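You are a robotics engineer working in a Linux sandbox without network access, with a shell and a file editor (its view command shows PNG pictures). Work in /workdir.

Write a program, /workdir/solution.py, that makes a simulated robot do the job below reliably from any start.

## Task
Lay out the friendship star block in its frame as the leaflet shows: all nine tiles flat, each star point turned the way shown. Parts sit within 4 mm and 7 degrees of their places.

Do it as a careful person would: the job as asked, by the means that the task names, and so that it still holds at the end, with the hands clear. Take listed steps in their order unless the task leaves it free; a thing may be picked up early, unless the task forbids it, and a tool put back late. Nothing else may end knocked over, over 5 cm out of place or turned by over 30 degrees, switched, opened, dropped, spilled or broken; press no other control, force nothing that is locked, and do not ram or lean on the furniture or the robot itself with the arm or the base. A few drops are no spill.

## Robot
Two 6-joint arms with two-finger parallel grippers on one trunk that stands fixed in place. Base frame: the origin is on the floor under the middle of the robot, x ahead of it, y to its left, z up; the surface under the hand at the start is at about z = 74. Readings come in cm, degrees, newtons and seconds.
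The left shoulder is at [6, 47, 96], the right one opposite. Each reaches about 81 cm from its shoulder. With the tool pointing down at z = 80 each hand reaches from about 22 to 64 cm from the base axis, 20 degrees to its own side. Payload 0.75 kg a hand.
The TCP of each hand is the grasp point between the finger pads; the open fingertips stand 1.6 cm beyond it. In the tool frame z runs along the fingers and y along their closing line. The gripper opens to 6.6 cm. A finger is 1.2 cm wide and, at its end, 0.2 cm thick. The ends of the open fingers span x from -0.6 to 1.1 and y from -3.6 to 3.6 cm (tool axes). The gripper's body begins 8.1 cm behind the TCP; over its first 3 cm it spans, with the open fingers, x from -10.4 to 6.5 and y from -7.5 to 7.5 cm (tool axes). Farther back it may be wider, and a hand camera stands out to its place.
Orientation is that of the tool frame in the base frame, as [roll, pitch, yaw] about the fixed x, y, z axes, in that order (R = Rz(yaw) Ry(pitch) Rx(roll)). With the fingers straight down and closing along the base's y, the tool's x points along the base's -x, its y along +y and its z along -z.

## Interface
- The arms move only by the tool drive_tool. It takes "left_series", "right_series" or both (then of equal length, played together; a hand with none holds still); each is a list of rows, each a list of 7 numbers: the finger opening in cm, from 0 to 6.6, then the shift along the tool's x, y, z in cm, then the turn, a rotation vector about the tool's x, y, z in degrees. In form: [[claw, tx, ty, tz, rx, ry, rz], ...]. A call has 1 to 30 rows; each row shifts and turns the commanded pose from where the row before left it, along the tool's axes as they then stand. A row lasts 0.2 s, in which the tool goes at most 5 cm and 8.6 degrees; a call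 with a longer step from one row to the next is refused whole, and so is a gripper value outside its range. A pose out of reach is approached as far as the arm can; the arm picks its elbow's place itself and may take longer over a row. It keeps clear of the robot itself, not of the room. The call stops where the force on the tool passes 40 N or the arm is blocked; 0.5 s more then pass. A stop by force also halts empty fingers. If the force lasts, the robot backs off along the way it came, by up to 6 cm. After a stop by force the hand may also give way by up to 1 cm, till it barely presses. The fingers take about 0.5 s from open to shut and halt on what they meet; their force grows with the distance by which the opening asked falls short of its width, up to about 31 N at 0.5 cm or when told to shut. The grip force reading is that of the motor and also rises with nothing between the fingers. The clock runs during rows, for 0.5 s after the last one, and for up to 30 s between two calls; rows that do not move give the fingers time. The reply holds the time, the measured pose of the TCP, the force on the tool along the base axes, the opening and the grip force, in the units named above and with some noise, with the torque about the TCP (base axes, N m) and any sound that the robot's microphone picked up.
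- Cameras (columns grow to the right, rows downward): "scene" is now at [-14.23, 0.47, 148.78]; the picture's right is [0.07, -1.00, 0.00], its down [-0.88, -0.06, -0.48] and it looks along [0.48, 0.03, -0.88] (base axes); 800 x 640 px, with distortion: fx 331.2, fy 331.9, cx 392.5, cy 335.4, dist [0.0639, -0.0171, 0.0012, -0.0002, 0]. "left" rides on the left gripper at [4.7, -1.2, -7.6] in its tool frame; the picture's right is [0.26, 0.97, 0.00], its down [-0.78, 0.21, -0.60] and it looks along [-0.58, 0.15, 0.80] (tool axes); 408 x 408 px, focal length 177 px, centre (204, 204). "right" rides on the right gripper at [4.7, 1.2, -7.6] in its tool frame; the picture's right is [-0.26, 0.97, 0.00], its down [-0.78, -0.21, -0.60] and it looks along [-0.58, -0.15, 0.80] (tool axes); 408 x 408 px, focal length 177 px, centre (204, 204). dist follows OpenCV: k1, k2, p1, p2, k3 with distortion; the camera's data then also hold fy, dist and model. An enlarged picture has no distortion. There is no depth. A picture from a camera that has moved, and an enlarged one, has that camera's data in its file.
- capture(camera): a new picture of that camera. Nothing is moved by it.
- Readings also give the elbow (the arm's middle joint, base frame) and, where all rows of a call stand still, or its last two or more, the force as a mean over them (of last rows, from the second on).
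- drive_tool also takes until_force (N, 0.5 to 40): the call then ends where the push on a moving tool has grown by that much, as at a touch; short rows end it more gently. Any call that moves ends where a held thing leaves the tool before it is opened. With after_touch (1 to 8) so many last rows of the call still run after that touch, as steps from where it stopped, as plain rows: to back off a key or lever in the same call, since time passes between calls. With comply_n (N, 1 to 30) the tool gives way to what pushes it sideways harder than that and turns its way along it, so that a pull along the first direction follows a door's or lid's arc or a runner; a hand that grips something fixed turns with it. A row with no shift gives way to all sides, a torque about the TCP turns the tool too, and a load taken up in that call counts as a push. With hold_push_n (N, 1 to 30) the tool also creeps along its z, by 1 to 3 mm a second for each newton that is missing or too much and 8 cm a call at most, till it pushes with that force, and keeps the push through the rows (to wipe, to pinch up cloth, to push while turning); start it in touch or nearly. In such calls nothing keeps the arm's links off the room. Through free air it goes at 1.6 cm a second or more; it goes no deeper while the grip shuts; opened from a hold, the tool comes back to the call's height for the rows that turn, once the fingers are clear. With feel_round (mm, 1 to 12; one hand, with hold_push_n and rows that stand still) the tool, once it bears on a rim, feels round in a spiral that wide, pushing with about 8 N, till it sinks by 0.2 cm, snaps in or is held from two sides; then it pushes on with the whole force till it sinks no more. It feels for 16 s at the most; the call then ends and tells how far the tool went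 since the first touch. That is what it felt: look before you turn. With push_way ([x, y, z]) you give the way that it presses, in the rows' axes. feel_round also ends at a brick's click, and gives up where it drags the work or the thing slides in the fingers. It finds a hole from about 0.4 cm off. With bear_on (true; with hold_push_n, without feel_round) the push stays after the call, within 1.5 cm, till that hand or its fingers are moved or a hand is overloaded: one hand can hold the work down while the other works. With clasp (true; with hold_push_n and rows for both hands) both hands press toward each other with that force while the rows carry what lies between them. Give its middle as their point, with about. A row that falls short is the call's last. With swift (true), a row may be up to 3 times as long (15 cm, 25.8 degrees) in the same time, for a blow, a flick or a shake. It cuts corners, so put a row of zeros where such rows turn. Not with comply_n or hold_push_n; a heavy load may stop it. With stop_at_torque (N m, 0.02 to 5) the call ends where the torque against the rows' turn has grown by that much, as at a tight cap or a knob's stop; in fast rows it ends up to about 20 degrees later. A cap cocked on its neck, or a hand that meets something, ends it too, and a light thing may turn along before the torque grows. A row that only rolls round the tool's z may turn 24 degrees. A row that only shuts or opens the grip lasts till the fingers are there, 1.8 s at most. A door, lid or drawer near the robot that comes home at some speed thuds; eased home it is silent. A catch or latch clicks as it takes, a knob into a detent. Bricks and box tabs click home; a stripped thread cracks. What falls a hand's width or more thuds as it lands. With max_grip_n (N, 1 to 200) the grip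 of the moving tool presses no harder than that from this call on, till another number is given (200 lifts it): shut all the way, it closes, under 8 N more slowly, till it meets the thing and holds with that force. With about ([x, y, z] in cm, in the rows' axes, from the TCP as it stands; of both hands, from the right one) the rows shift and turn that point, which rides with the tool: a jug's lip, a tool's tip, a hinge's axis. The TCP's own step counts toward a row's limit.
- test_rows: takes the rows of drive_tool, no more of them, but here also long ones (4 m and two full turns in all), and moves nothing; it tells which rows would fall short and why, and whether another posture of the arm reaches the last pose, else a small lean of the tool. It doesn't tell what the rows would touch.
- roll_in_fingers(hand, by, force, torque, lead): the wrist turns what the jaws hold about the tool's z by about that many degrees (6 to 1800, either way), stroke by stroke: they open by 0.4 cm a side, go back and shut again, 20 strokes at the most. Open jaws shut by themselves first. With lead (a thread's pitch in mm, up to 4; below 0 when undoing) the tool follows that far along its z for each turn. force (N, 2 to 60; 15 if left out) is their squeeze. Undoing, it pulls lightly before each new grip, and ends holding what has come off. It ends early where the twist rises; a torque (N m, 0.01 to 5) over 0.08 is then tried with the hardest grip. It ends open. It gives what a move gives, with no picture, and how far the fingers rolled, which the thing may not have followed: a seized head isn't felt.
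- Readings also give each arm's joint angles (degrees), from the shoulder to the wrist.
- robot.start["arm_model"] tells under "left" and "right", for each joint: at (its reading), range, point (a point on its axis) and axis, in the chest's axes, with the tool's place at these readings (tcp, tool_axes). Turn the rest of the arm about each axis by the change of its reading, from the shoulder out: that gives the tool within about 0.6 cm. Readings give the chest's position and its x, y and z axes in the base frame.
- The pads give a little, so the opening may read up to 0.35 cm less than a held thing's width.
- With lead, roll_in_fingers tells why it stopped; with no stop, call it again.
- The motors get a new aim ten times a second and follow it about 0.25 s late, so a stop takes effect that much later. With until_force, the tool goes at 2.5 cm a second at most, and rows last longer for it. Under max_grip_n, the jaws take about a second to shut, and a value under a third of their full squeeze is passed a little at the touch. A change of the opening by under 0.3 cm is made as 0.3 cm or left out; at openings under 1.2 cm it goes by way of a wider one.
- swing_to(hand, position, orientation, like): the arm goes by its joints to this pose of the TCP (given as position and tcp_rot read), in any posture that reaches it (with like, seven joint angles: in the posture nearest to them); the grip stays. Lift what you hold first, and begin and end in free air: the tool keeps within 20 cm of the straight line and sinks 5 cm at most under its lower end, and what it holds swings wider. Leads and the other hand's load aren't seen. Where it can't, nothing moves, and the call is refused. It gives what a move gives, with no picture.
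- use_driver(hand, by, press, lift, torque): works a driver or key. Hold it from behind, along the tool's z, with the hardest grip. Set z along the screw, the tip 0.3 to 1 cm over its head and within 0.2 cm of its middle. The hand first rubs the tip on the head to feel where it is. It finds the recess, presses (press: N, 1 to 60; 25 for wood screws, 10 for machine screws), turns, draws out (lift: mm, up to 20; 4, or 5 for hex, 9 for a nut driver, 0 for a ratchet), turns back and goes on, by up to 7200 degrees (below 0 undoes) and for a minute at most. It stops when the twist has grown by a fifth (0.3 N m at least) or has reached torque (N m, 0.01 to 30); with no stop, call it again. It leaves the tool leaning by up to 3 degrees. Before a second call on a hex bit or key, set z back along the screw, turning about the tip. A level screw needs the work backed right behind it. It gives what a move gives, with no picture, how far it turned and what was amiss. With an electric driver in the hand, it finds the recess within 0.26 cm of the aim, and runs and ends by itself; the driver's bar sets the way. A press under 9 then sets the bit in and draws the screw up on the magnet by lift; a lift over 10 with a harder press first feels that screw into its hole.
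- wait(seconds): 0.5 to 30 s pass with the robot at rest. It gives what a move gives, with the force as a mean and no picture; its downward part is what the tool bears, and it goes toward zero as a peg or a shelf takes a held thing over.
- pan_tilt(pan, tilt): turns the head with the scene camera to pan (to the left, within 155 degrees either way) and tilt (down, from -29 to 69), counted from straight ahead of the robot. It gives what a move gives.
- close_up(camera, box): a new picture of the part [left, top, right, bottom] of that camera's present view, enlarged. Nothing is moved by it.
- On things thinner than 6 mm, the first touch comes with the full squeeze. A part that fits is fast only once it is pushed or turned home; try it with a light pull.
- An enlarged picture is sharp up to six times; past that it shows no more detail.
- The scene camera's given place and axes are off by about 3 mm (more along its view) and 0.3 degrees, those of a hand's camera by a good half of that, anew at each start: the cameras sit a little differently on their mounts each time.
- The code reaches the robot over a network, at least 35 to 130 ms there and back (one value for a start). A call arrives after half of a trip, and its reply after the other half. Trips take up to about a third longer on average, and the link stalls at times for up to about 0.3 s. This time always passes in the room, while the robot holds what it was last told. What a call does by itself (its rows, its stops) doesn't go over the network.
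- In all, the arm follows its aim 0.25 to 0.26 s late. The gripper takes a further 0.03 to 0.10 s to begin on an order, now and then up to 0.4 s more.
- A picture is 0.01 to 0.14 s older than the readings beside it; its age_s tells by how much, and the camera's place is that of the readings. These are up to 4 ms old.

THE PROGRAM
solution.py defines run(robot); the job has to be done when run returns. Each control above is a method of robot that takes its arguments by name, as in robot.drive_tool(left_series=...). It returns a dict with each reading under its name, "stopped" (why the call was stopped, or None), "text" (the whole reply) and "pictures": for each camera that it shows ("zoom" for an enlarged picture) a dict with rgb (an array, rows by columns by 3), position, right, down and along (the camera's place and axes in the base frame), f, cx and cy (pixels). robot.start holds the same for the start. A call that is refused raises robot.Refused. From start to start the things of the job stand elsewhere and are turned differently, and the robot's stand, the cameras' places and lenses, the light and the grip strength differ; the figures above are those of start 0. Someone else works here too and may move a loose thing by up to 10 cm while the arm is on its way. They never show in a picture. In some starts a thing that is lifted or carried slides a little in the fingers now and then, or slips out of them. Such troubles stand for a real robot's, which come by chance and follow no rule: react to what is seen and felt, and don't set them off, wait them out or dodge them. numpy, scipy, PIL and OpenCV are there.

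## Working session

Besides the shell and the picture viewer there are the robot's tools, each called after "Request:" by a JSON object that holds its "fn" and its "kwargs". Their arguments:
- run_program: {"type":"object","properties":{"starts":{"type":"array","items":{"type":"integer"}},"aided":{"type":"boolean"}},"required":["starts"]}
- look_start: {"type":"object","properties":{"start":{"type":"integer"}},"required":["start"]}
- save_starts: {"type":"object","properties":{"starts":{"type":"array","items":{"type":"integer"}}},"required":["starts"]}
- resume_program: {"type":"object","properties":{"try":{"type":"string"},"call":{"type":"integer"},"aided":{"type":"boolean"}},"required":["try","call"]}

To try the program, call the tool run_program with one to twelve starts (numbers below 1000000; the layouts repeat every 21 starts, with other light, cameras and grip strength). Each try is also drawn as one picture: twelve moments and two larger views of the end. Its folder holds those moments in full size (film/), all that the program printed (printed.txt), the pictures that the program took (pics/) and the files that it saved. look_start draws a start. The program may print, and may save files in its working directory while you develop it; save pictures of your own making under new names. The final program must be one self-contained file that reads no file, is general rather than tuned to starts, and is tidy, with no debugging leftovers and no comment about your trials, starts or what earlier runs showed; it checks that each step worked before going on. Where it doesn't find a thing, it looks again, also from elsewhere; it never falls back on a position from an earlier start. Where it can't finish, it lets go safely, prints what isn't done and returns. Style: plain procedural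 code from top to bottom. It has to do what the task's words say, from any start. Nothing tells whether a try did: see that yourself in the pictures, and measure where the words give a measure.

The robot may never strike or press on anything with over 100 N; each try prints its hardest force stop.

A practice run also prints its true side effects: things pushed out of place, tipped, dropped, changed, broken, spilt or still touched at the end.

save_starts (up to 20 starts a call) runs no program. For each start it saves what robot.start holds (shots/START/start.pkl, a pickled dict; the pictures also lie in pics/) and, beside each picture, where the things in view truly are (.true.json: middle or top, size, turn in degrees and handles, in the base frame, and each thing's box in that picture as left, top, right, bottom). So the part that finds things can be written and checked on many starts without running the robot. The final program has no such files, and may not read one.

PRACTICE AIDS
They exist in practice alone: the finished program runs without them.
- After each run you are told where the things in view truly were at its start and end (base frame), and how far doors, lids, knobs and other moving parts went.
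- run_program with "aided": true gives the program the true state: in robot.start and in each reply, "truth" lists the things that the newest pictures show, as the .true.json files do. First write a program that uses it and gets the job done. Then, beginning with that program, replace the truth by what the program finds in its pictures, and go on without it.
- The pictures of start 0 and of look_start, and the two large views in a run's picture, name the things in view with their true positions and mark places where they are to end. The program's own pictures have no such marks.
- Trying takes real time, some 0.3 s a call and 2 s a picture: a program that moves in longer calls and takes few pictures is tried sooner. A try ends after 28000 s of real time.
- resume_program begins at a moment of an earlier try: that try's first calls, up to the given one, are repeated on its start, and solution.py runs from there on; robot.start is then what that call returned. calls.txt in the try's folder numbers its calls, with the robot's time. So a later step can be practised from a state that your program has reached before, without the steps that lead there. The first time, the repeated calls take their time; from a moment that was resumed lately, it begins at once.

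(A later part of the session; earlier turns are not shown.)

View /workdir/tmp/a.png

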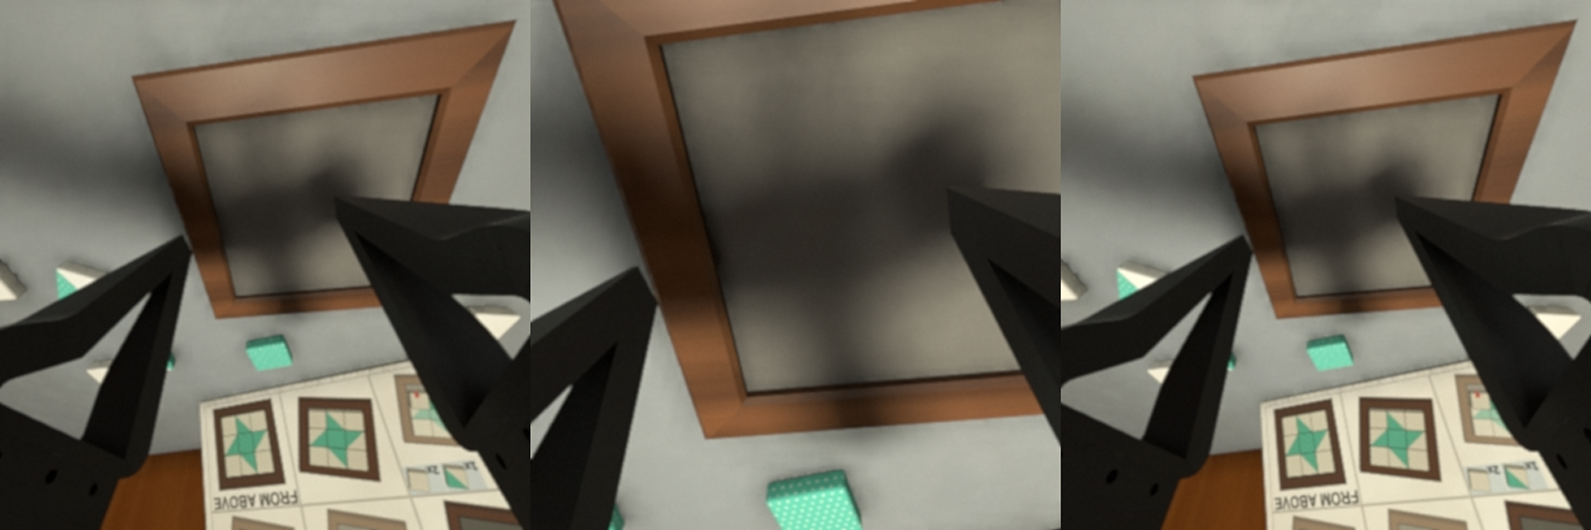

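```bash
mkdir -p /workdir/dev; cd /workdir; cat > dev/kin.py <<'EOF'
import numpy as np
from scipy.spatial.transform import Rotation as Rot
J = [0, 1, 3, 4, 5, 6]
def make_arm(start, hand):
    m = start['arm_model'][hand]
    chest = np.array(start['chest position'], float); A = np.array(start['chest axes'], float).T
    ax = np.array(m['axis'], float)[J] @ A.T
    return dict(at=np.array(m['at'])[J], lim=np.array(m['range'])[J], pt=np.array(m['point'])[J] @ A.T + chest,
                ax=ax/np.linalg.norm(ax, axis=1)[:, None], p=A @ m['tcp'] + chest, R=Rot.from_matrix(A @ np.array(m['tool_axes']).T).as_matrix())
def fk(a, q, jac=False):
    R = np.eye(3); t = np.zeros(3); axes = []; pts = []
    for i in range(6):
        axes.append(R @ a['ax'][i]); pts.append(R @ a['pt'][i] + t)
        Ri = Rot.from_rotvec(a['ax'][i]*np.radians(q[i]-a['at'][i])).as_matrix()
        t = R @ (a['pt'][i] - Ri @ a['pt'][i]) + t; R = R @ Ri
    p = R @ a['p'] + t; Rt = R @ a['R']
    if not jac: return p, Rt
    axes = np.array(axes)
    return p, Rt, np.vstack([np.cross(axes, p-np.array(pts)).T, axes.T])
def ik(a, p, R, q):
    q = np.array(q, float)
    for _ in range(40):
        p0, R0, Jm = fk(a, q, True)
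        e = np.r_[p-p0, Rot.from_matrix(R @ R0.T).as_rotvec()]
        if np.abs(e).max() < 1e-5: break
        W = np.diag([1, 1, 1, 20, 20, 20.])
        d = np.degrees(np.linalg.solve((W@Jm).T@(W@Jm)+1e-2*np.eye(6), (W@Jm).T@W@e))
        q += d*min(1, 20/np.abs(d).max())
    return q
def pose(r, h):
    return np.array(r[h+'_position']), Rot.from_euler('xyz', r[h+'_tcp_rot'], degrees=True).as_matrix()
def joints(r, h): return np.array(r[h+'_joint angles'])[J]
EOF
python3 - <<'EOF'
import sys; sys.path.insert(0,'/workdir/dev')
from kin import *
import pickle
np.set_printoptions(precision=2,suppress=True,linewidth=170)
s=pickle.load(open('/workdir/shots/1/start.pkl','rb'))
a=make_arm(s,'right')
L=pickle.load(open('/workdir/runs/004_start1/log.pkl','rb'))
p=np.array([42,-8,86.]);R=np.diag([-1,1,-1.])
D={'x+.1':(.1,0,0,0),'x-.1':(-.1,0,0,0),'y+.1':(0,.1,0,0),'y-.1':(0,-.1,0,0),'z+.2':(0,0,.2,0),'z-.2':(0,0,-.2,0),'rz+1':(0,0,0,1),'rz-1':(0,0,0,-1)}
for tag,r in L:
    if 'right_position' not in r: continue
    d=D.get(tag,(0,0,0,0)); p=p+R@d[:3]; R=R@Rot.from_rotvec([0,0,d[3]],degrees=True).as_matrix()
    q=joints(r,'right'); qc=ik(a,p,R,q); pm,Rm=pose(r,'right')
    _,_,Jm=fk(a,q,True); Jm[:3]/=100
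    tau=Jm.T@np.r_[r['right_ft_force'],r['right_moment']]
    print(f'{tag:6}',q,qc-q,fk(a,q)[0]-pm,tau)
EOF
```

```text
swing  [47.6 41.9 66.2  0.1 73.7 47.3] [-0.31 -0.43 -1.09 -0.06 -0.25 -0.09] [-0.04  0.04 -0.01] [-0.16  0.98  2.86 -0.04  2.03  0.06]
zero   [47.5 42.  66.   0.1 73.6 47.3] [-0.21 -0.53 -0.89 -0.06 -0.15 -0.09] [ 0.05 -0.    0.03] [0.09 0.75 2.25 0.01 1.61 0.09]
zero   [47.5 42.  66.   0.1 73.6 47.3] [-0.21 -0.53 -0.89 -0.06 -0.15 -0.09] [ 0.04 -0.01  0.03] [-0.28  0.33  1.91 -0.05  1.52  0.11]
zero   [47.5 42.  66.   0.1 73.6 47.3] [-0.21 -0.53 -0.89 -0.06 -0.15 -0.09] [ 0.03 -0.01  0.03] [0.09 0.97 2.39 0.07 1.63 0.09]
x+.1   [47.5 42.  66.   0.1 73.6 47.3] [-0.13 -0.68 -0.61 -0.06 -0.27 -0.01] [ 0.01 -0.01  0.02] [0.29 0.26 1.93 0.12 1.58 0.07]
x+.1   [47.5 42.  66.   0.1 73.4 47.3] [-0.05 -0.83 -0.34 -0.06 -0.2   0.07] [-0.   -0.01  0.01] [ 0.08 -0.64 -0.12 -0.01  0.23  0.01]
x+.1   [47.5 42.  66.   0.1 73.3 47.3] [ 0.03 -0.98 -0.06 -0.06 -0.22  0.15] [0.03 0.01 0.02] [-0.2  -0.13 -0.04 -0.05  0.04  0.02]
x+.1   [47.5 42.  66.1  0.1 73.3 47.3] [ 0.11 -1.13  0.11 -0.06 -0.35  0.23] [-0.01 -0.01  0.01] [-0.15 -0.77 -1.21 -0.1  -0.62 -0.04]
x+.1   [47.5 42.  66.1  0.1 73.3 47.3] [ 0.19 -1.28  0.38 -0.06 -0.47  0.31] [-0.02 -0.02  0.04] [-0.02 -0.79 -1.32  0.   -0.72 -0.  ]
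x+.1   [47.5 42.  66.5  0.1 73.  47.3] [ 0.27 -1.42  0.25 -0.06 -0.3   0.39] [0.01 0.   0.01] [-0.38 -0.59 -1.59 -0.16 -1.03 -0.01]
x-.1   [47.5 42.  66.5  0.1 73.  47.3] [ 0.19 -1.28 -0.02 -0.06 -0.17  0.31] [0.02 0.   0.01] [-0.38  0.45  0.55 -0.18  0.21 -0.03]
x-.1   [47.5 42.  66.5  0.1 73.1 47.3] [ 0.11 -1.13 -0.29 -0.06 -0.15  0.23] [ 0.02 -0.    0.01] [-0.12  0.3   1.01 -0.05  0.72  0.02]
x-.1   [47.5 42.1 66.4  0.1 73.2 47.3] [ 0.03 -1.08 -0.46 -0.06 -0.13  0.15] [ 0.03  0.   -0.03] [-0.23  0.48  1.49 -0.11  1.01 -0.02]
x-.1   [47.5 42.1 66.4  0.1 73.3 47.3] [-0.05 -0.93 -0.74 -0.06 -0.1   0.07] [ 0.02 -0.01 -0.04] [-0.22  0.88  2.54 -0.08  1.71  0.05]
x-.1   [47.5 42.1 66.2  0.1 73.4 47.3] [-0.13 -0.78 -0.81 -0.06 -0.07 -0.01] [ 0.   -0.01 -0.01] [0.66 1.19 2.61 0.27 1.63 0.06]
x-.1   [47.5 42.1 65.9  0.1 73.6 47.3] [-0.21 -0.63 -0.79 -0.06 -0.15 -0.09] [-0.   -0.02 -0.01] [-0.16  1.02  2.51 -0.02  1.63  0.1 ]
y+.1   [47.5 42.3 65.5  0.1 73.8 47.3] [-0.14 -0.67 -0.69 -0.06 -0.21 -0.02] [-0.01 -0.02 -0.01] [-0.13  0.78  2.86 -0.01  2.06  0.08]
y+.1   [47.5 42.4 65.4  0.1 73.8 47.3] [-0.06 -0.6  -0.9  -0.06 -0.07  0.05] [0.01 0.02 0.02] [-0.16  0.6   2.41 -0.09  1.82  0.03]
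y+.1   [47.5 42.6 65.1  0.1 74.  47.3] [ 0.01 -0.64 -0.9  -0.06 -0.13  0.13] [-0.   -0.   -0.04] [-0.    0.21  2.12 -0.01  1.69  0.02]
y+.1   [47.5 42.7 64.7  0.1 74.2 47.3] [ 0.08 -0.57 -0.81 -0.06 -0.19  0.2 ] [-0.01  0.01  0.05] [ 0.07  0.9   2.8  -0.04  1.97 -0.02]
y+.1   [47.5 42.9 64.3  0.1 74.4 47.3] [ 0.15 -0.6  -0.72 -0.06 -0.24  0.27] [-0.   -0.01  0.01] [-0.15  0.7   2.51 -0.07  1.82 -0.04]
y+.1   [47.5 43.1 64.1  0.1 74.4 47.3] [ 0.23 -0.64 -0.83 -0.06 -0.1   0.34] [ 0.01  0.01 -0.03] [-0.09  0.93  2.51 -0.08  1.73 -0.04]
y-.1   [47.5 43.1 64.1  0.1 74.4 47.3] [ 0.15 -0.8  -0.52 -0.06 -0.24  0.27] [ 0.01 -0.   -0.03] [ 0.53  0.47  2.    0.14  1.49 -0.05]
y-.1   [47.5 43.1 64.1  0.1 74.4 47.3] [ 0.08 -0.97 -0.21 -0.06 -0.39  0.2 ] [-0.   -0.01 -0.03] [ 0.1  -0.1   0.71 -0.01  0.68 -0.02]
y-.1   [47.5 43.1 64.1  0.1 74.3 47.3] [ 0.01 -1.14  0.1  -0.06 -0.43  0.13] [ 0.   -0.03 -0.01] [ 0.52 -0.65 -0.69  0.21 -0.26  0.04]
y-.1   [47.5 43.1 64.6  0.1 73.9 47.3] [-0.06 -1.3  -0.1  -0.06 -0.17  0.05] [ 0.02 -0.02 -0.  ] [-0.   -0.6  -1.42 -0.04 -0.92  0.  ]
y-.1   [47.5 43.1 64.6  0.1 73.9 47.3] [-0.14 -1.47  0.21 -0.06 -0.31 -0.02] [ 0.02 -0.01  0.01] [-0.2  -0.58 -1.5  -0.06 -0.99  0.04]
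y-.1   [47.5 43.1 65.1  0.1 73.7 47.3] [-0.21 -1.63  0.01 -0.06 -0.25 -0.09] [-0.03 -0.04 -0.04] [ 0.4  -0.38 -1.3   0.15 -0.98  0.05]
z+.2   [47.5 43.1 65.4  0.1 73.4 47.3] [-0.21 -1.5  -0.14 -0.06 -0.23 -0.09] [-0.02 -0.01 -0.04] [ 0.42 -0.33 -1.32  0.18 -0.96  0.06]
z+.2   [47.5 43.1 65.4  0.1 73.1 47.3] [-0.21 -1.36  0.01 -0.06 -0.22 -0.09] [ 0.01  0.01 -0.03] [-0.19 -0.79 -1.54 -0.06 -0.93  0.04]
z+.2   [47.5 43.  65.6  0.1 72.8 47.3] [-0.21 -1.13 -0.04 -0.06 -0.2  -0.09] [0.01 0.02 0.08] [ 0.81 -1.05 -1.71  0.32 -0.94  0.08]
z+.2   [47.5 43.  65.9  0.1 72.4 47.3] [-0.21 -0.99 -0.2  -0.06 -0.08 -0.09] [-0.03  0.01  0.03] [-0.14 -1.08 -1.54  0.   -0.79  0.04]
z+.2   [47.5 43.  65.9  0.1 72.2 47.3] [-0.21 -0.85 -0.06 -0.06 -0.16 -0.09] [-0.01  0.04  0.06] [ 0.05 -0.57 -1.    0.07 -0.56  0.03]
z+.2   [47.5 43.  66.2  0.1 71.8 47.3] [-0.21 -0.71 -0.22 -0.06 -0.04 -0.09] [-0.    0.06  0.06] [ 0.37 -0.93 -1.08  0.19 -0.45  0.05]
z-.2   [47.5 43.  66.3  0.1 71.8 47.3] [-0.21 -0.85 -0.46 -0.06  0.24 -0.09] [-0.04  0.03  0.02] [-0.28 -0.41 -1.05 -0.04 -0.73  0.01]
z-.2   [47.5 43.1 66.3  0.1 72.4 47.3] [-0.21 -1.09 -0.6  -0.06 -0.08 -0.09] [-0.05  0.01 -0.08] [0.22 0.41 1.01 0.1  0.63 0.01]
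z-.2   [47.5 43.1 66.2  0.1 72.6 47.3] [-0.21 -1.23 -0.64 -0.06  0.   -0.09] [-0.01  0.05 -0.04] [0.47 0.72 0.65 0.21 0.18 0.04]
z-.2   [47.4 43.1 66.2  0.1 72.8 47.3] [-0.11 -1.36 -0.79 -0.06  0.08 -0.09] [ 0.03 -0.02 -0.02] [0.41 0.32 0.62 0.19 0.33 0.01]
z-.2   [47.4 43.1 66.2  0.1 73.1 47.3] [-0.11 -1.5  -0.94 -0.06  0.07 -0.09] [ 0.02 -0.06 -0.05] [-0.    1.14  1.49  0.07  0.71  0.05]
z-.2   [47.4 43.  66.1  0.1 73.4 47.3] [-0.11 -1.53 -0.99 -0.06  0.05 -0.09] [ 0.02 -0.06  0.02] [ 0.14  1.5   1.26  0.06  0.34 -0.02]
rz+1   [47.4 43.  66.1  0.3 73.4 47.5] [-0.11 -1.53 -0.99 -0.26  0.05  0.71] [ 0.   -0.06  0.  ] [ 0.28  1.2   1.06  0.04  0.34 -0.09]
rz+1   [47.4 43.  66.1  0.  73.4 48.7] [-0.11 -1.53 -0.99  0.04  0.05  0.51] [-0.   -0.04  0.  ] [ 0.43  0.99  0.34  0.15 -0.14 -0.08]
rz+1   [47.4 43.  66.   0.2 73.3 49.6] [-0.11 -1.53 -0.89 -0.16  0.15  0.61] [0.04 0.02 0.03] [-0.24  0.48 -0.24 -0.21 -0.39 -0.11]
rz+1   [47.4 43.  65.5  0.2 73.9 50.6] [-0.11 -1.53 -0.39 -0.16 -0.45  0.61] [ 0.01 -0.01  0.01] [ 0.01  0.64  1.02 -0.02  0.57 -0.02]
rz-1   [47.4 43.  65.5  0.2 73.8 50.6] [-0.11 -1.53 -0.39 -0.16 -0.35 -0.39] [ 0.01 -0.   -0.  ] [0.03 0.49 0.56 0.06 0.23 0.04]
rz-1   [47.4 43.  65.5  0.2 73.8 49.6] [-0.11 -1.53 -0.39 -0.16 -0.35 -0.39] [ 0.   -0.   -0.01] [0.19 0.94 1.04 0.12 0.44 0.09]
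rz-1   [47.4 43.  65.5  0.1 73.8 48.7] [-0.11 -1.53 -0.39 -0.06 -0.35 -0.49] [ 0.02 -0.03 -0.03] [-0.06  0.94  0.9   0.13  0.34  0.14]
rz-1   [47.4 43.  65.4  0.1 73.8 47.7] [-0.11 -1.53 -0.29 -0.06 -0.35 -0.49] [0.04 0.01 0.01] [0.21 1.34 1.11 0.19 0.32 0.09]
```

```bash
cd /workdir; cat dev/kin.py > solution.py; cat >> solution.py <<'EOF'
import pickle
LOG = []
CMD = {}
def down(yaw): return Rot.from_euler('z', yaw, degrees=True).as_matrix() @ np.diag([-1, 1, -1.])
def show(tag, r, h='right'):
    print(tag, r['time_s'], r[h+'_position'], r[h+'_tcp_rot'], 'F', r[h+'_ft_force'], 'w', r[h+'_grip_width'], r[h+'_grip_force'], r['stopped'])
    LOG.append((tag, h, CMD[h], r))
def line(robot, h, p, R, w, step=3., **k):
    p0, R0 = CMD[h]; p = np.array(p, float)
    rv = Rot.from_matrix(R0.T @ R).as_rotvec(degrees=True)
    n = int(max(1, np.ceil(np.linalg.norm(p-p0)/step), np.ceil(np.linalg.norm(rv)/8)))
    rows = []; Rk = R0
    for i in range(n):
        rows.append([w, *(Rk.T @ (p-p0)/n), *(rv/n)]); Rk = Rk @ Rot.from_rotvec(rv/n, degrees=True).as_matrix()
    for i in range(0, n, 30): r = robot.drive_tool(**{h+'_series': [[float(x) for x in rr] for rr in rows[i:i+30]]}, **k)
    CMD[h] = (p, R); return r
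def run(robot):
    LOG.append(('start', None, None, robot.start))
    f = [t for t in robot.start['truth'] if 'frame' in t['name']][0]
    c = np.array(f['centre']); fy = (f['yaw']+45) % 90-45
    for h, s in (('left', 1), ('right', -1)):
        robot.swing_to(hand=h, position=[30, 55*s, 100], orientation=[180, 0, 180]); CMD[h] = (np.array([30, 55*s, 100.]), down(0))
    robot.pan_tilt(pan=0, tilt=52)
    p = robot.capture(camera='scene'); LOG.append(('scene', None, None, p))
    sc = p['pictures']['scene']; d = c-sc['position']; u = sc['cx']+sc['f']*(d@sc['right'])/(d@sc['along']); v = sc['cy']+sc['f']*(d@sc['down'])/(d@sc['along'])
    LOG.append(('scenezoom', None, None, robot.close_up(camera='scene', box=[int(u-66), int(v-53), int(u+66), int(v+53)])))
    h = 'right'
    def go(tag, off, yaw, w=6.6):
        r = line(robot, h, c+off, down(yaw), w); show(tag, r)
        LOG.append(('pic', h, CMD[h], robot.capture(camera=h)))
    go('a', [-3, -3, 16], 0)
    go('a', [-3, -3, 10], 0)
    go('a', [-3, -3, 6], 0)
    go('a', [-3, -3, 10], 0)
    go('a', [-3, -6, 10], 0)
    go('a', [-3, -3, 10], 0)
    go('a', [-3, 0, 10], 0)
    go('a', [-3, -3, 10], 0)
    go('a', [-6, -3, 10], 0)
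    go('a', [-3, -3, 10], 0)
    go('a', [0, -3, 10], 0)
    go('a', [-3, -3, 10], 0)
    go('a', [-3, -3, 10], 45)
    go('a', [-3, -3, 10], 90)
    go('a', [-3, -3, 10], 135)
    go('a', [-3, -3, 10], 90)
    go('a', [-3, -3, 10], 0)
    go('a', [-3, -3, 10], -45)
    go('a', [-3, -3, 10], -90)
    go('a', [-3, -3, 10], 0)
    go('a', [-12, -12, 10], 40)
    go('a', [-3, -3, 10], 0)
    Rf = Rot.from_euler('z', fy, degrees=True).as_matrix()
    g = Rf @ [-4, -9.2, 0]
    go('over', g+[0, 0, 6], fy, 5)
    go('low', g+[0, 0, 2.7], fy, 5)
    r = line(robot, h, *CMD[h], 0); show('grip', r)
    LOG.append(('pic', h, CMD[h], robot.capture(camera=h)))
    r = line(robot, h, CMD[h][0]+[-8, 0, 0], CMD[h][1], 0, step=0.5); show('drag', r)
    LOG.append(('pic', h, CMD[h], robot.capture(camera=h)))
    r = line(robot, h, *CMD[h], 5); show('open', r)
    r = line(robot, h, CMD[h][0]+[0, 0, 10], CMD[h][1], 5); show('up', r)
    pickle.dump(LOG, open('log.pkl', 'wb'))
EOF
```

```text
(no output)
```

Request:
{"fn": "run_program", "kwargs": {"starts": [1,3,9], "aided": true}}

```text
start 1: the program ran to its end; ended at 53 s after 59 calls; force stops 0; side effects: none; picture: runs/005_start1/film.png
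truly, at the start (base frame, cm): block frame middle [45.8, -5.2, 74.8], turned 78.0 degrees; corner tile middle [65.2, 10.9, 74.8], turned -113.0 degrees; star point tile middle [46.1, -28.6, 74.8], turned 47.0 degrees; corner tile middle [41.3, -37.5, 74.8], turned 74.0 degrees; star point tile middle [70.5, 23.9, 74.8], turned -18.0 degrees; centre tile middle [62.6, -14.3, 74.8], turned 88.0 degrees; star point tile middle [58.0, -29.3, 74.8], turned -106.0 degrees; corner tile middle [60.3, -37.0, 74.8], turned -99.0 degrees; star point tile middle [61.3, 23.1, 74.8], turned 89.0 degrees; corner tile middle [39.3, 28.0, 74.8], turned 97.0 degrees
truly, at the end (base frame, cm): block frame middle [45.6, -5.3, 74.8], turned 77.0 degrees; corner tile middle [65.2, 10.9, 74.8], turned -113.0 degrees; star point tile middle [46.1, -28.6, 74.8], turned 47.0 degrees; corner tile middle [41.3, -37.5, 74.8], turned 74.0 degrees; star point tile middle [70.5, 23.9, 74.8], turned -18.0 degrees; centre tile middle [62.6, -14.3, 74.8], turned 88.0 degrees; star point tile middle [58.0, -29.3, 74.8], turned -106.0 degrees; corner tile middle [60.3, -37.0, 74.8], turned -99.0 degrees; star point tile middle [61.3, 23.1, 74.8], turned 89.0 degrees; corner tile middle [39.3, 28.0, 74.8], turned 97.0 degrees
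a 9.5 [42.51, -8.91, 89.8] [-178.9, -1.1, -179.8] F [-7.6, -7.2, -1.1] w 6.59 0.0 None
a 10.6 [42.81, -8.66, 84.28] [-179.4, -0.6, -179.9] F [1.8, 0.1, 2.3] w 6.59 0.0 None
a 11.8 [42.82, -8.7, 80.29] [-179.5, -0.6, -179.9] F [1.4, 0.6, 1.5] w 6.59 0.2 None
a 12.9 [42.33, -9.14, 82.41] [-177.9, -2.1, -179.9] F [-0.2, 0.3, -2.3] w 6.59 0.0 None
a 13.9 [42.35, -11.41, 82.99] [-178.5, -1.6, 179.9] F [6.9, 6.3, -2.4] w 6.59 0.0 None
a 14.8 [42.39, -8.79, 83.83] [-179.0, -1.1, -179.7] F [-5.6, -6.5, 1.0] w 6.59 0.0 None
a 15.8 [42.38, -5.8, 83.8] [-178.9, -1.0, -179.6] F [-6.7, -7.9, 0.6] w 6.59 0.1 None
a 16.8 [42.4, -8.44, 82.89] [-178.4, -1.6, 179.8] F [6.7, 7.9, -1.7] w 6.59 0.0 None
a 17.7 [39.59, -8.59, 83.02] [-178.4, -1.5, -179.6] F [6.5, 6.4, -1.6] w 6.59 0.2 None
a 18.7 [42.31, -8.59, 83.81] [-179.0, -1.1, 179.7] F [-6.0, -5.7, 0.7] w 6.59 0.1 None
a 19.6 [45.27, -8.56, 83.69] [-179.0, -1.2, 179.8] F [-6.9, -7.2, 0.3] w 6.59 0.1 None
a 20.6 [42.58, -8.6, 82.81] [-178.4, -1.7, -179.7] F [6.7, 6.6, -1.9] w 6.59 0.1 None
a 22.6 [42.45, -8.76, 82.8] [-179.9, -2.3, -135.6] F [4.7, 6.4, -1.6] w 6.59 0.2 None
a 24.5 [42.47, -8.8, 82.79] [178.6, -1.7, -90.8] F [4.8, 5.8, -1.8] w 6.59 0.1 None
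a 26.5 [42.33, -8.87, 82.85] [177.3, -0.1, -45.7] F [1.1, 0.6, -2.4] w 6.59 0.1 None
a 28.6 [42.37, -8.79, 82.86] [178.4, -1.6, -89.7] F [3.3, 3.2, -2.1] w 6.59 0.1 None
a 31.9 [42.41, -8.82, 82.91] [-178.2, -1.5, -179.7] F [2.5, 2.0, -1.8] w 6.59 0.0 None
a 33.9 [42.39, -8.79, 82.95] [-177.7, 0.2, 135.3] F [4.6, 4.9, -1.6] w 6.59 0.0 None
a 35.8 [42.43, -8.7, 82.99] [-178.6, 1.5, 90.6] F [3.3, 3.5, -1.6] w 6.59 0.1 None
a 39.0 [42.29, -8.79, 83.04] [-178.2, -1.7, 179.3] F [-1.1, -1.1, -2.1] w 6.59 0.0 None
a 40.9 [33.74, -17.69, 83.57] [-179.8, -1.7, -140.9] F [4.3, 4.8, -2.1] w 6.59 0.0 None
a 42.6 [42.11, -8.61, 83.85] [-178.9, -1.0, -179.1] F [-5.6, -5.7, 0.5] w 6.59 0.0 None
over 44.0 [39.31, -13.62, 79.27] [-178.2, -1.2, 168.6] F [4.8, 5.4, -2.6] w 4.99 0.0 None
low 45.1 [39.59, -13.41, 77.18] [-179.4, -0.3, 168.5] F [0.4, 1.7, 1.6] w 4.99 0.1 None
grip 46.5 [39.62, -13.58, 77.06] [-179.2, -0.3, 168.4] F [0.6, -0.2, 3.2] w 0.0 23.7 None
drag 50.4 [31.81, -13.94, 76.33] [-178.2, -0.7, 168.1] F [4.5, 4.7, -4.0] w 0.0 23.8 None
open 51.8 [31.76, -13.92, 76.3] [-178.4, -0.7, 168.0] F [3.8, 4.9, -3.5] w 4.99 0.0 None
up 53.2 [31.52, -14.05, 85.94] [-177.8, -1.1, 168.1] F [0.5, 0.2, -4.3] w 4.99 0.0 None

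start 3: the program ran to its end; ended at 54 s after 59 calls; force stops 0; side effects: none; picture: runs/005_start3/film.png
truly, at the start (base frame, cm): block frame middle [47.8, -4.5, 74.8], turned -89.0 degrees; corner tile middle [49.0, 14.6, 74.8], turned 80.0 degrees; star point tile middle [37.3, -25.0, 74.8], turned -168.0 degrees; corner tile middle [34.3, -36.0, 74.8], turned -66.0 degrees; star point tile middle [55.5, 23.1, 74.8], turned -4.0 degrees; centre tile middle [28.7, 25.3, 74.8], turned 99.0 degrees; star point tile middle [52.9, -34.0, 74.8], turned -1.0 degrees; corner tile middle [60.7, -28.0, 74.8], turned 48.0 degrees; star point tile middle [39.4, 21.6, 74.8], turned 0.0 degrees; corner tile middle [65.1, 27.9, 74.8], turned -19.0 degrees
truly, at the end (base frame, cm): block frame middle [47.5, -4.5, 74.8], turned -91.0 degrees; corner tile middle [49.0, 14.6, 74.8], turned 80.0 degrees; star point tile middle [37.3, -25.0, 74.8], turned -168.0 degrees; corner tile middle [34.3, -36.0, 74.8], turned -66.0 degrees; star point tile middle [55.5, 23.1, 74.8], turned -4.0 degrees; centre tile middle [28.7, 25.3, 74.8], turned 99.0 degrees; star point tile middle [52.9, -34.0, 74.8], turned -1.0 degrees; corner tile middle [60.7, -28.0, 74.8], turned 48.0 degrees; star point tile middle [39.4, 21.6, 74.8], turned 0.0 degrees; corner tile middle [65.1, 27.9, 74.8], turned -19.0 degrees
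a 9.8 [44.51, -8.03, 89.8] [-178.9, -0.9, -179.9] F [-8.6, -9.0, -1.3] w 6.6 0.0 None
a 10.9 [44.7, -7.85, 84.49] [-179.5, -0.4, 180.0] F [2.1, 1.1, 2.4] w 6.6 0.0 None
a 12.1 [44.66, -7.93, 80.24] [-179.4, -0.4, 180.0] F [0.1, -0.3, 2.3] w 6.6 0.1 None
a 13.3 [44.21, -8.34, 82.2] [-177.8, -2.0, -180.0] F [-0.1, -0.9, -3.6] w 6.6 0.1 None
a 14.2 [44.34, -10.75, 82.81] [-178.5, -1.5, 179.8] F [8.3, 7.3, -2.0] w 6.6 0.0 None
a 15.1 [44.38, -8.15, 83.74] [-179.0, -0.9, -179.8] F [-8.2, -7.5, 0.0] w 6.6 0.1 None
a 16.0 [44.35, -5.1, 83.65] [-178.9, -0.9, -179.8] F [-8.0, -9.0, -0.2] w 6.6 0.1 None
a 16.9 [44.28, -7.8, 82.79] [-178.4, -1.5, 179.8] F [8.7, 9.1, -2.3] w 6.6 0.0 None
a 17.8 [41.53, -7.95, 82.79] [-178.4, -1.4, -179.8] F [8.0, 7.7, -1.7] w 6.6 0.0 None
a 18.7 [44.22, -8.01, 83.74] [-179.0, -0.9, 179.8] F [-7.0, -8.6, 0.0] w 6.6 0.1 None
a 19.6 [47.25, -7.93, 83.7] [-179.0, -1.0, 179.8] F [-8.4, -9.2, -0.7] w 6.6 0.0 None
a 20.5 [44.57, -8.0, 82.76] [-178.4, -1.5, -179.8] F [10.1, 8.7, -1.3] w 6.6 0.0 None
a 22.4 [44.45, -8.02, 82.74] [-180.0, -2.3, -135.5] F [8.4, 8.7, -0.8] w 6.6 0.0 None
a 24.4 [44.41, -8.08, 82.77] [178.2, -1.8, -90.3] F [5.6, 5.1, -1.6] w 6.6 0.0 None
a 26.2 [44.44, -8.08, 82.77] [177.5, 0.0, -45.4] F [5.4, 4.8, -0.8] w 6.6 0.1 None
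a 28.4 [44.45, -8.07, 82.65] [178.5, -1.6, -89.8] F [5.8, 6.4, -2.3] w 6.6 0.0 None
a 31.7 [44.3, -8.2, 82.78] [-178.1, -1.9, -179.8] F [2.3, 3.0, -2.8] w 6.6 0.2 None
a 33.6 [44.41, -8.0, 82.83] [-177.8, -0.1, 135.4] F [2.4, 1.8, -1.2] w 6.6 0.0 None
a 35.5 [44.42, -7.99, 82.86] [-178.5, 1.4, 90.4] F [2.5, 1.7, -0.8] w 6.6 0.1 None
a 38.6 [44.47, -8.05, 82.91] [-178.4, -1.4, 179.5] F [2.4, 1.9, -1.6] w 6.6 0.0 None
a 40.3 [35.81, -16.95, 83.57] [-179.7, -1.7, -140.9] F [5.4, 5.2, -2.9] w 6.6 0.0 None
a 42.0 [44.26, -8.13, 83.71] [-179.1, -0.9, -179.5] F [-7.9, -8.5, 0.3] w 6.6 0.0 None
over 43.3 [43.42, -14.12, 79.07] [-178.5, -1.8, -179.4] F [6.9, 7.3, -3.4] w 4.99 0.0 None
low 44.5 [43.67, -13.9, 77.18] [-179.5, -0.6, -179.3] F [0.7, 1.4, 0.6] w 4.99 0.0 None
grip 46.1 [43.8, -14.06, 77.2] [-179.5, -0.6, -179.2] F [-0.2, -1.0, 4.9] w 0.0 25.2 None
drag 50.2 [36.96, -14.45, 77.18] [-179.7, 0.1, -179.9] F [7.3, 2.7, 5.5] w 0.0 24.5 None
open 52.1 [36.97, -14.36, 77.2] [-179.9, 0.2, -179.9] F [1.9, 1.1, -0.5] w 5.06 0.0 None
up 53.5 [35.54, -14.59, 85.69] [-178.0, -1.6, -178.9] F [0.8, -0.8, -3.6] w 5.06 0.0 None

start 9: the program ran to its end; ended at 51 s after 59 calls; force stops 0; side effects: none; picture: runs/005_start9/film.png
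truly, at the start (base frame, cm): block frame middle [43.3, -1.6, 74.8], turned -178.0 degrees; corner tile middle [53.1, 25.2, 74.8], turned 78.0 degrees; star point tile middle [33.1, -20.8, 74.8], turned -157.0 degrees; corner tile middle [67.1, -29.1, 74.8], turned 180.0 degrees; star point tile middle [70.5, 23.0, 74.8], turned -56.0 degrees; centre tile middle [60.1, 10.3, 74.8], turned -109.0 degrees; star point tile middle [44.2, -34.3, 74.8], turned 91.0 degrees; corner tile middle [58.2, -18.7, 74.8], turned -152.0 degrees; star point tile middle [36.6, 19.1, 74.8], turned -109.0 degrees; corner tile middle [61.7, -1.0, 74.8], turned -139.0 degrees
truly, at the end (base frame, cm): block frame middle [43.2, -1.5, 74.8], turned -180.0 degrees; corner tile middle [53.1, 25.2, 74.8], turned 78.0 degrees; star point tile middle [33.1, -20.8, 74.8], turned -157.0 degrees; corner tile middle [67.1, -29.1, 74.8], turned 180.0 degrees; star point tile middle [70.5, 23.0, 74.8], turned -56.0 degrees; centre tile middle [60.1, 10.3, 74.8], turned -109.0 degrees; star point tile middle [44.2, -34.3, 74.8], turned 91.0 degrees; corner tile middle [58.2, -18.7, 74.8], turned -152.0 degrees; star point tile middle [36.6, 19.1, 74.8], turned -109.0 degrees; corner tile middle [61.7, -1.0, 74.8], turned -139.0 degrees
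a 9.5 [40.05, -4.97, 89.72] [-179.0, -0.8, -179.7] F [-6.1, -7.7, -0.1] w 6.59 0.0 None
a 10.5 [40.25, -4.68, 84.34] [-179.5, -0.4, -179.7] F [0.6, 0.4, 2.9] w 6.59 0.0 None
a 11.5 [40.15, -4.78, 80.24] [-179.5, -0.4, -179.7] F [-0.1, 1.3, 2.3] w 6.59 0.3 None
a 12.6 [39.76, -5.27, 82.38] [-177.8, -1.7, -179.8] F [0.3, -0.3, -2.8] w 6.59 0.1 None
a 13.4 [39.7, -7.74, 82.89] [-178.4, -1.3, 179.8] F [7.8, 7.3, -2.0] w 6.59 0.0 None
a 14.2 [39.77, -5.05, 83.88] [-179.0, -0.7, -179.6] F [-6.2, -7.9, 0.0] w 6.59 0.1 None
a 15.0 [39.83, -1.89, 83.76] [-178.9, -0.7, -179.6] F [-7.9, -8.3, -1.0] w 6.59 0.1 None
a 15.9 [39.91, -4.76, 82.71] [-178.2, -1.4, 179.7] F [7.2, 8.8, -2.9] w 6.59 0.0 None
a 16.7 [36.94, -4.83, 82.74] [-178.2, -1.4, -179.8] F [5.8, 7.8, -1.9] w 6.59 0.2 None
a 17.5 [39.79, -5.06, 83.73] [-178.9, -0.9, 179.5] F [-5.0, -8.1, 1.6] w 6.59 0.1 None
a 18.5 [42.87, -4.95, 83.61] [-178.9, -1.0, 179.5] F [-8.2, -7.9, 0.8] w 6.59 0.0 None
a 19.3 [39.89, -4.92, 82.72] [-178.2, -1.5, -179.8] F [7.1, 8.8, -1.1] w 6.59 0.1 None
a 21.1 [39.69, -5.1, 82.7] [-179.8, -2.4, -135.4] F [1.6, 1.9, -1.3] w 6.59 0.1 None
a 23.2 [39.83, -4.98, 83.04] [178.6, -1.7, -90.1] F [3.6, 5.2, -1.8] w 6.59 0.1 None
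a 25.0 [39.8, -5.02, 82.75] [177.9, -0.2, -45.4] F [7.0, 9.8, -1.5] w 6.59 0.1 None
a 26.8 [39.77, -5.11, 82.96] [178.5, -1.9, -89.3] F [-1.8, -2.0, -0.7] w 6.59 0.1 None
a 30.2 [39.8, -5.03, 83.1] [-178.2, -1.5, -179.7] F [0.4, 1.3, -0.4] w 6.59 0.0 None
a 32.1 [39.75, -5.09, 83.09] [-177.5, 0.2, 135.5] F [-1.3, -1.5, -1.1] w 6.59 0.0 None
a 33.9 [39.86, -4.96, 83.1] [-178.7, 1.5, 90.8] F [3.5, 2.8, -1.3] w 6.59 0.0 None
a 37.0 [39.81, -4.99, 83.09] [-178.4, -1.4, 179.7] F [-0.2, 0.3, -1.8] w 6.59 0.0 None
a 38.6 [31.14, -13.94, 83.45] [-179.5, -1.7, -140.8] F [3.9, 4.9, -2.2] w 6.59 0.1 None
a 40.2 [39.69, -4.76, 83.76] [-179.1, -1.1, -179.2] F [-6.5, -6.0, 0.4] w 6.59 0.1 None
over 41.5 [39.01, -11.16, 79.09] [-178.3, -1.8, -178.1] F [5.2, 7.3, -2.3] w 5.0 0.1 None
low 42.5 [39.18, -10.93, 77.17] [-179.4, -0.7, -178.0] F [0.4, -0.3, 1.8] w 5.0 0.0 None
grip 43.7 [39.33, -10.85, 77.37] [-179.8, -0.4, -178.1] F [-0.6, 1.3, 5.3] w 0.0 23.2 None
drag 47.5 [32.75, -11.42, 77.38] [-179.8, 0.2, -178.8] F [6.4, 1.5, 7.6] w 0.0 23.0 None
open 49.2 [32.89, -11.46, 77.46] [-179.9, 0.4, -178.9] F [0.0, 0.5, 0.3] w 5.0 0.0 None
up 50.6 [31.3, -11.69, 85.89] [-177.9, -1.6, -177.9] F [0.2, -0.2, -4.0] w 5.0 0.1 None
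```

```bash
cd /workdir; python3 - <<'EOF'
import cv2, pickle, numpy as np
L=pickle.load(open('/workdir/runs/005_start3/log.pkl','rb'))
P=[x[3]['pictures']['right']['rgb'][...,::-1] for x in L if x[0]=='pic']
idx=[0,1,2,12,13,14,17,18,20,22,23,24]
cv2.imwrite('/workdir/tmp/a.png',np.vstack([np.hstack([P[i] for i in idx[k:k+4]]) for k in (0,4,8)]))
cv2.imwrite('/workdir/tmp/b.png',[x[3]['pictures']['zoom']['rgb'][...,::-1] for x in L if x[0]=='scenezoom'][0])
EOF
```

```text
(no output)
```

View /workdir/tmp/a.png

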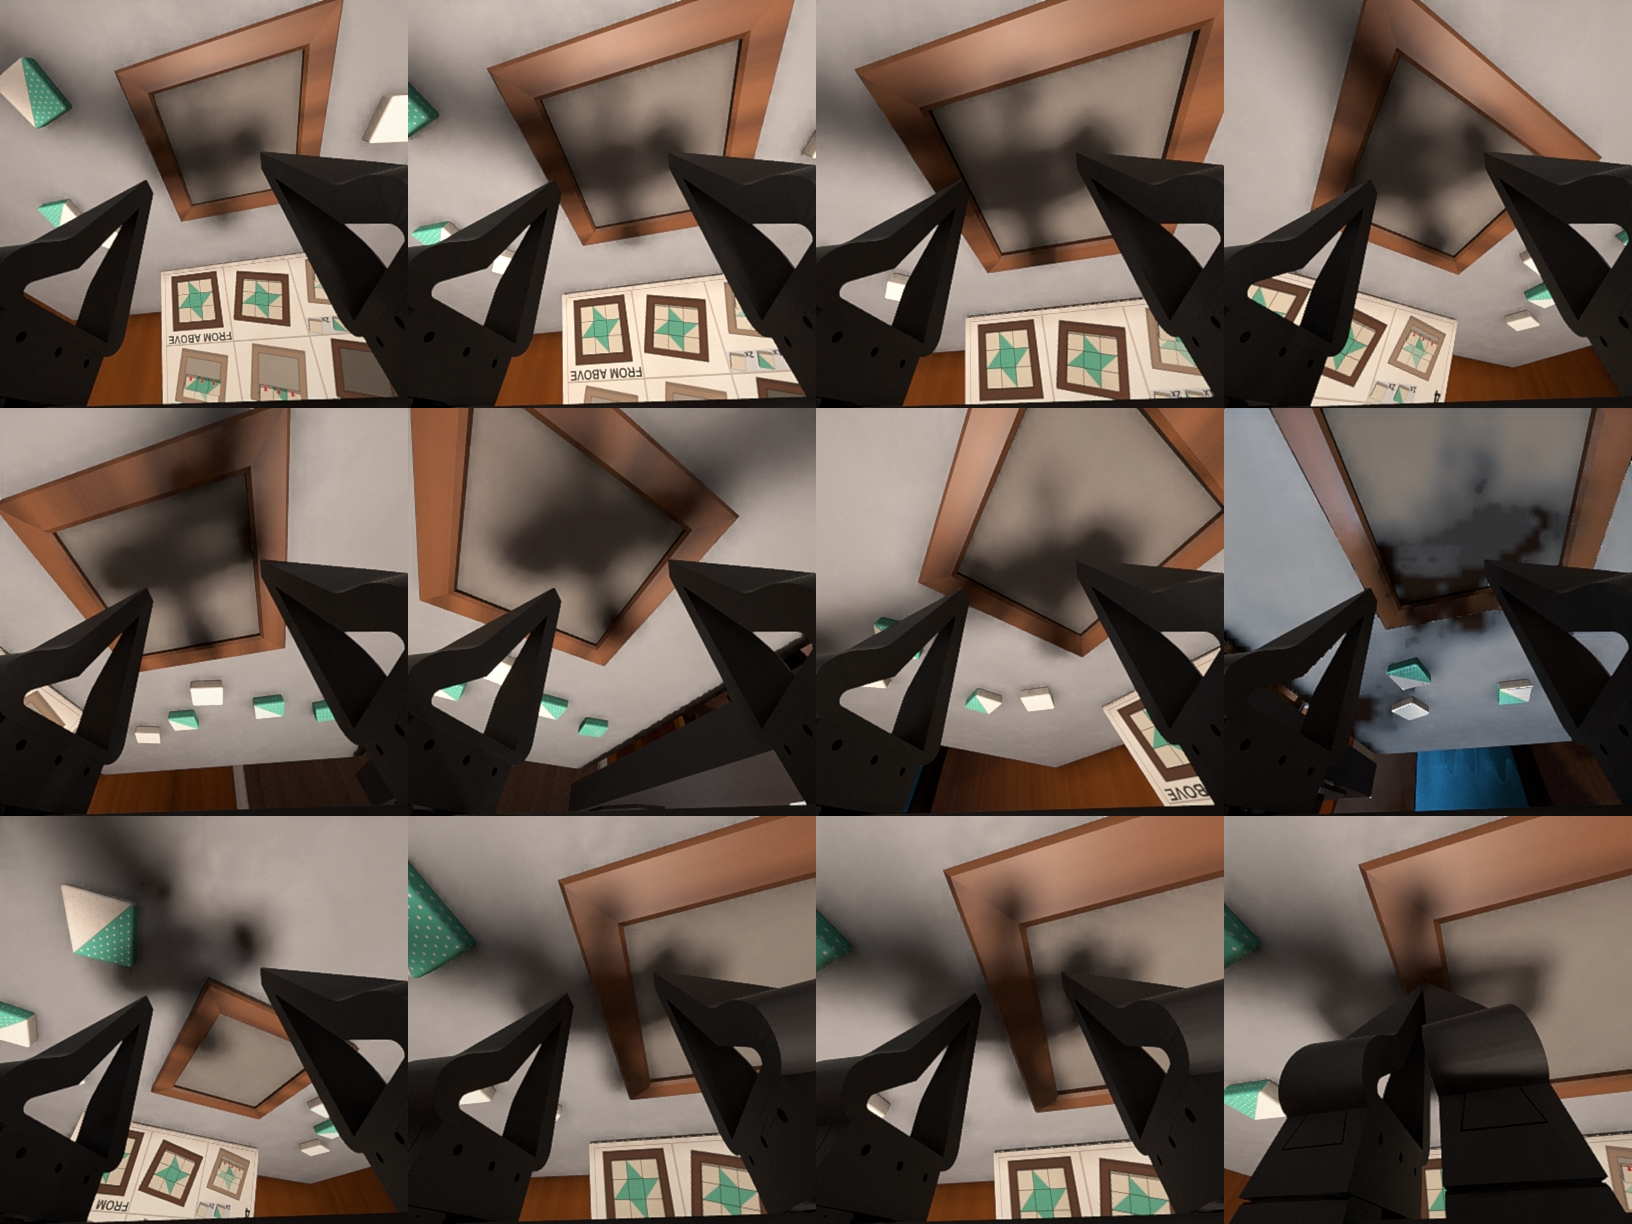

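View /workdir/tmp/b.png

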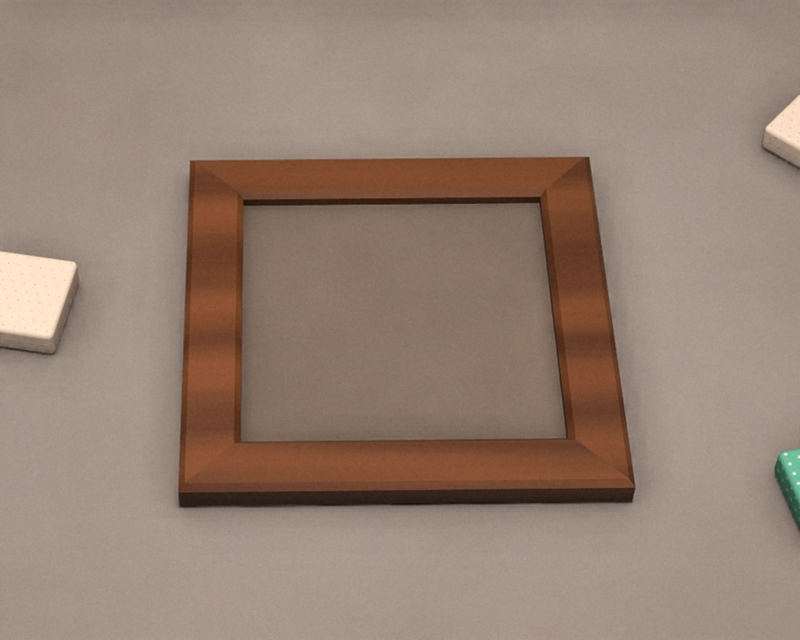

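```bash
cd /workdir; python3 - <<'EOF'
import cv2, pickle, numpy as np
L=pickle.load(open('/workdir/runs/005_start3/log.pkl','rb'))
z=[x[3]['pictures']['zoom'] for x in L if x[0]=='scenezoom'][0]
im=z['rgb'][...,::-1]
P=[x[3]['pictures']['right']['rgb'][...,::-1] for x in L if x[0]=='pic']
crops=[im[150:220,180:260],im[145:215,525:605],im[430:510,170:250][:70],im[435:505,560:640]]
crops+=[P[22][55:125,140:220],P[2][5:75,328:408],P[2][60:130,35:115],P[24][40:110,125:205]]
c=[cv2.resize(x,None,fx=5,fy=5,interpolation=cv2.INTER_CUBIC) for x in crops]
o=np.vstack([np.hstack(c[:4]),np.hstack(c[4:])])
o=(255*(o/255.)**0.7).astype(np.uint8)
cv2.imwrite('/workdir/tmp/a.png',o)
def back(u,v,zz):
    d=z['along']+z['right']*(u-z['cx'])/z['f']+z['down']*(v-z['cy'])/z['f']
    return z['position']+d*(zz-z['position'][2])/d[2]
g=z['rgb'].astype(float)
for name,prof,f in (('col',g[:,380:420].mean(1),lambda i:back(400,i,75.6)),('row',g[315:325].mean(0),lambda i:back(i,320,75.6))):
    d=np.linalg.norm(np.gradient(np.log(prof),axis=0),axis=1)
    for i in range(2,len(d)-2):
        if d[i]>0.02 and d[i]>=d[i-1] and d[i]>d[i+1]:
            o=i+0.5*(d[i-1]-d[i+1])/(d[i-1]-2*d[i]+d[i+1])
            print(name,round(o,2),round(d[i],3),f(o).round(2),prof[i-2].round(),prof[i+2].round())
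print(z['position'],z['f'])
EOF
```

```text
col 158.15 0.582 [58.35 -4.67 75.6 ] [156. 139. 127.] [120.  72.  45.]
col 162.91 0.024 [58.   -4.66 75.6 ] [123.  73.  44.] [127.  74.  46.]
col 188.95 0.063 [56.12 -4.6  75.6 ] [126.  74.  45.] [122.  78.  55.]
col 195.31 0.034 [55.66 -4.59 75.6 ] [122.  78.  56.] [116.  77.  57.]
col 197.94 0.969 [55.48 -4.58 75.6 ] [124.  81.  59.] [54. 30. 18.]
col 203.82 1.057 [55.06 -4.57 75.6 ] [54. 31. 18.] [118. 101.  89.]
col 209.08 0.034 [54.69 -4.56 75.6 ] [119. 101.  88.] [125. 106.  92.]
col 212.46 0.023 [54.45 -4.56 75.6 ] [124. 105.  92.] [130. 110.  97.]
col 429.88 0.022 [40.53 -4.16 75.6 ] [130. 110.  96.] [127. 107.  93.]
col 439.57 0.428 [39.97 -4.15 75.6 ] [127. 107.  92.] [106.  66.  47.]
col 441.78 0.093 [39.84 -4.14 75.6 ] [98. 67. 51.] [109.  66.  46.]
col 446.58 0.03 [39.56 -4.14 75.6 ] [109.  66.  46.] [117.  71.  48.]
col 451.93 0.044 [39.25 -4.13 75.6 ] [120.  73.  49.] [129.  79.  52.]
col 480.75 0.097 [37.61 -4.08 75.6 ] [133.  81.  54.] [117.  73.  50.]
col 489.86 0.639 [37.1  -4.07 75.6 ] [110.  70.  49.] [54. 36. 28.]
col 494.06 0.048 [36.87 -4.06 75.6 ] [54. 36. 28.] [49. 34. 27.]
col 497.99 0.055 [36.65 -4.05 75.6 ] [49. 34. 27.] [44. 31. 24.]
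col 502.22 0.32 [36.41 -4.05 75.6 ] [44. 31. 24.] [47. 38. 33.]
col 504.29 1.137 [36.3  -4.04 75.6 ] [41. 29. 24.] [117. 106.  98.]
col 511.88 0.044 [35.88 -4.03 75.6 ] [141. 126. 116.] [149. 134. 124.]
row 58.23 0.302 [47.26 12.61 75.6 ] [232. 204. 180.] [130. 109.  94.]
row 64.29 0.097 [47.26 12.31 75.6 ] [119. 102.  88.] [100.  87.  78.]
row 67.32 0.15 [47.26 12.16 75.6 ] [104.  90.  80.] [122. 109. 101.]
row 72.98 0.034 [47.26 11.88 75.6 ] [130. 116. 107.] [137. 122. 112.]
row 77.78 0.02 [47.26 11.64 75.6 ] [138. 123. 113.] [142. 127. 116.]
row 84.19 0.028 [47.26 11.32 75.6 ] [143. 127. 117.] [146. 131. 120.]
row 86.63 0.025 [47.26 11.2  75.6 ] [146. 130. 120.] [151. 136. 124.]
row 105.29 0.02 [47.26 10.28 75.6 ] [158. 144. 132.] [164. 148. 138.]
row 176.29 0.022 [47.26  6.75 75.6 ] [150. 135. 124.] [144. 128. 120.]
row 179.08 0.042 [47.26  6.61 75.6 ] [146. 130. 121.] [136. 120. 112.]
row 184.05 0.528 [47.26  6.37 75.6 ] [138. 121. 112.] [109.  63.  39.]
row 189.39 0.195 [47.26  6.1  75.6 ] [109.  62.  37.] [132.  78.  50.]
row 196.38 0.02 [47.26  5.75 75.6 ] [130.  76.  49.] [132.  78.  50.]
row 202.03 0.022 [47.26  5.47 75.6 ] [131.  78.  49.] [130.  76.  48.]
row 204.68 0.024 [47.26  5.34 75.6 ] [130.  77.  48.] [130.  77.  49.]
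row 206.96 0.031 [47.26  5.23 75.6 ] [130.  78.  50.] [130.  78.  49.]
row 209.07 0.031 [47.26  5.12 75.6 ] [130.  77.  49.] [131.  78.  50.]
row 235.19 0.217 [47.26  3.83 75.6 ] [128.  76.  48.] [110.  61.  34.]
row 241.94 0.352 [47.26  3.49 75.6 ] [110.  65.  40.] [111.  94.  82.]
row 246.24 0.062 [47.26  3.28 75.6 ] [111.  94.  82.] [118. 100.  87.]
row 249.86 0.035 [47.26  3.1  75.6 ] [118. 100.  87.] [126. 107.  93.]
row 261.18 0.02 [47.26  2.54 75.6 ] [130. 111.  97.] [132. 112.  98.]
row 383.71 0.023 [47.26 -3.54 75.6 ] [136. 115. 100.] [139. 117. 102.]
row 435.0 0.025 [47.26 -6.09 75.6 ] [136. 114. 100.] [136. 114. 100.]
row 537.44 0.021 [ 47.25 -11.17  75.6 ] [141. 120. 104.] [138. 116. 101.]
row 541.55 0.031 [ 47.25 -11.38  75.6 ] [138. 117. 102.] [131. 111.  97.]
row 546.62 0.033 [ 47.25 -11.63  75.6 ] [130. 110.  96.] [121. 103.  89.]
row 548.5 0.028 [ 47.25 -11.72  75.6 ] [125. 106.  92.] [121. 103.  92.]
row 552.33 0.639 [ 47.25 -11.91  75.6 ] [119. 101.  88.] [79. 48. 32.]
row 557.78 0.032 [ 47.25 -12.18  75.6 ] [102.  59.  35.] [106.  60.  34.]
row 561.14 0.255 [ 47.25 -12.35  75.6 ] [106.  61.  35.] [131.  79.  51.]
row 564.15 0.037 [ 47.25 -12.5   75.6 ] [129.  77.  50.] [129.  76.  48.]
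row 583.01 0.031 [ 47.25 -13.44  75.6 ] [130.  77.  48.] [130.  76.  49.]
row 585.0 0.025 [ 47.25 -13.54  75.6 ] [130.  77.  49.] [130.  76.  48.]
row 601.13 0.048 [ 47.25 -14.34  75.6 ] [127.  75.  47.] [126.  74.  46.]
row 606.97 0.177 [ 47.25 -14.63  75.6 ] [126.  75.  46.] [102.  61.  38.]
row 611.31 0.561 [ 47.25 -14.84  75.6 ] [102.  61.  38.] [139. 122. 112.]
row 626.15 0.033 [ 47.25 -15.58  75.6 ] [146. 132. 121.] [155. 140. 130.]
[-13.2   -0.   149.95] 1930.2
```

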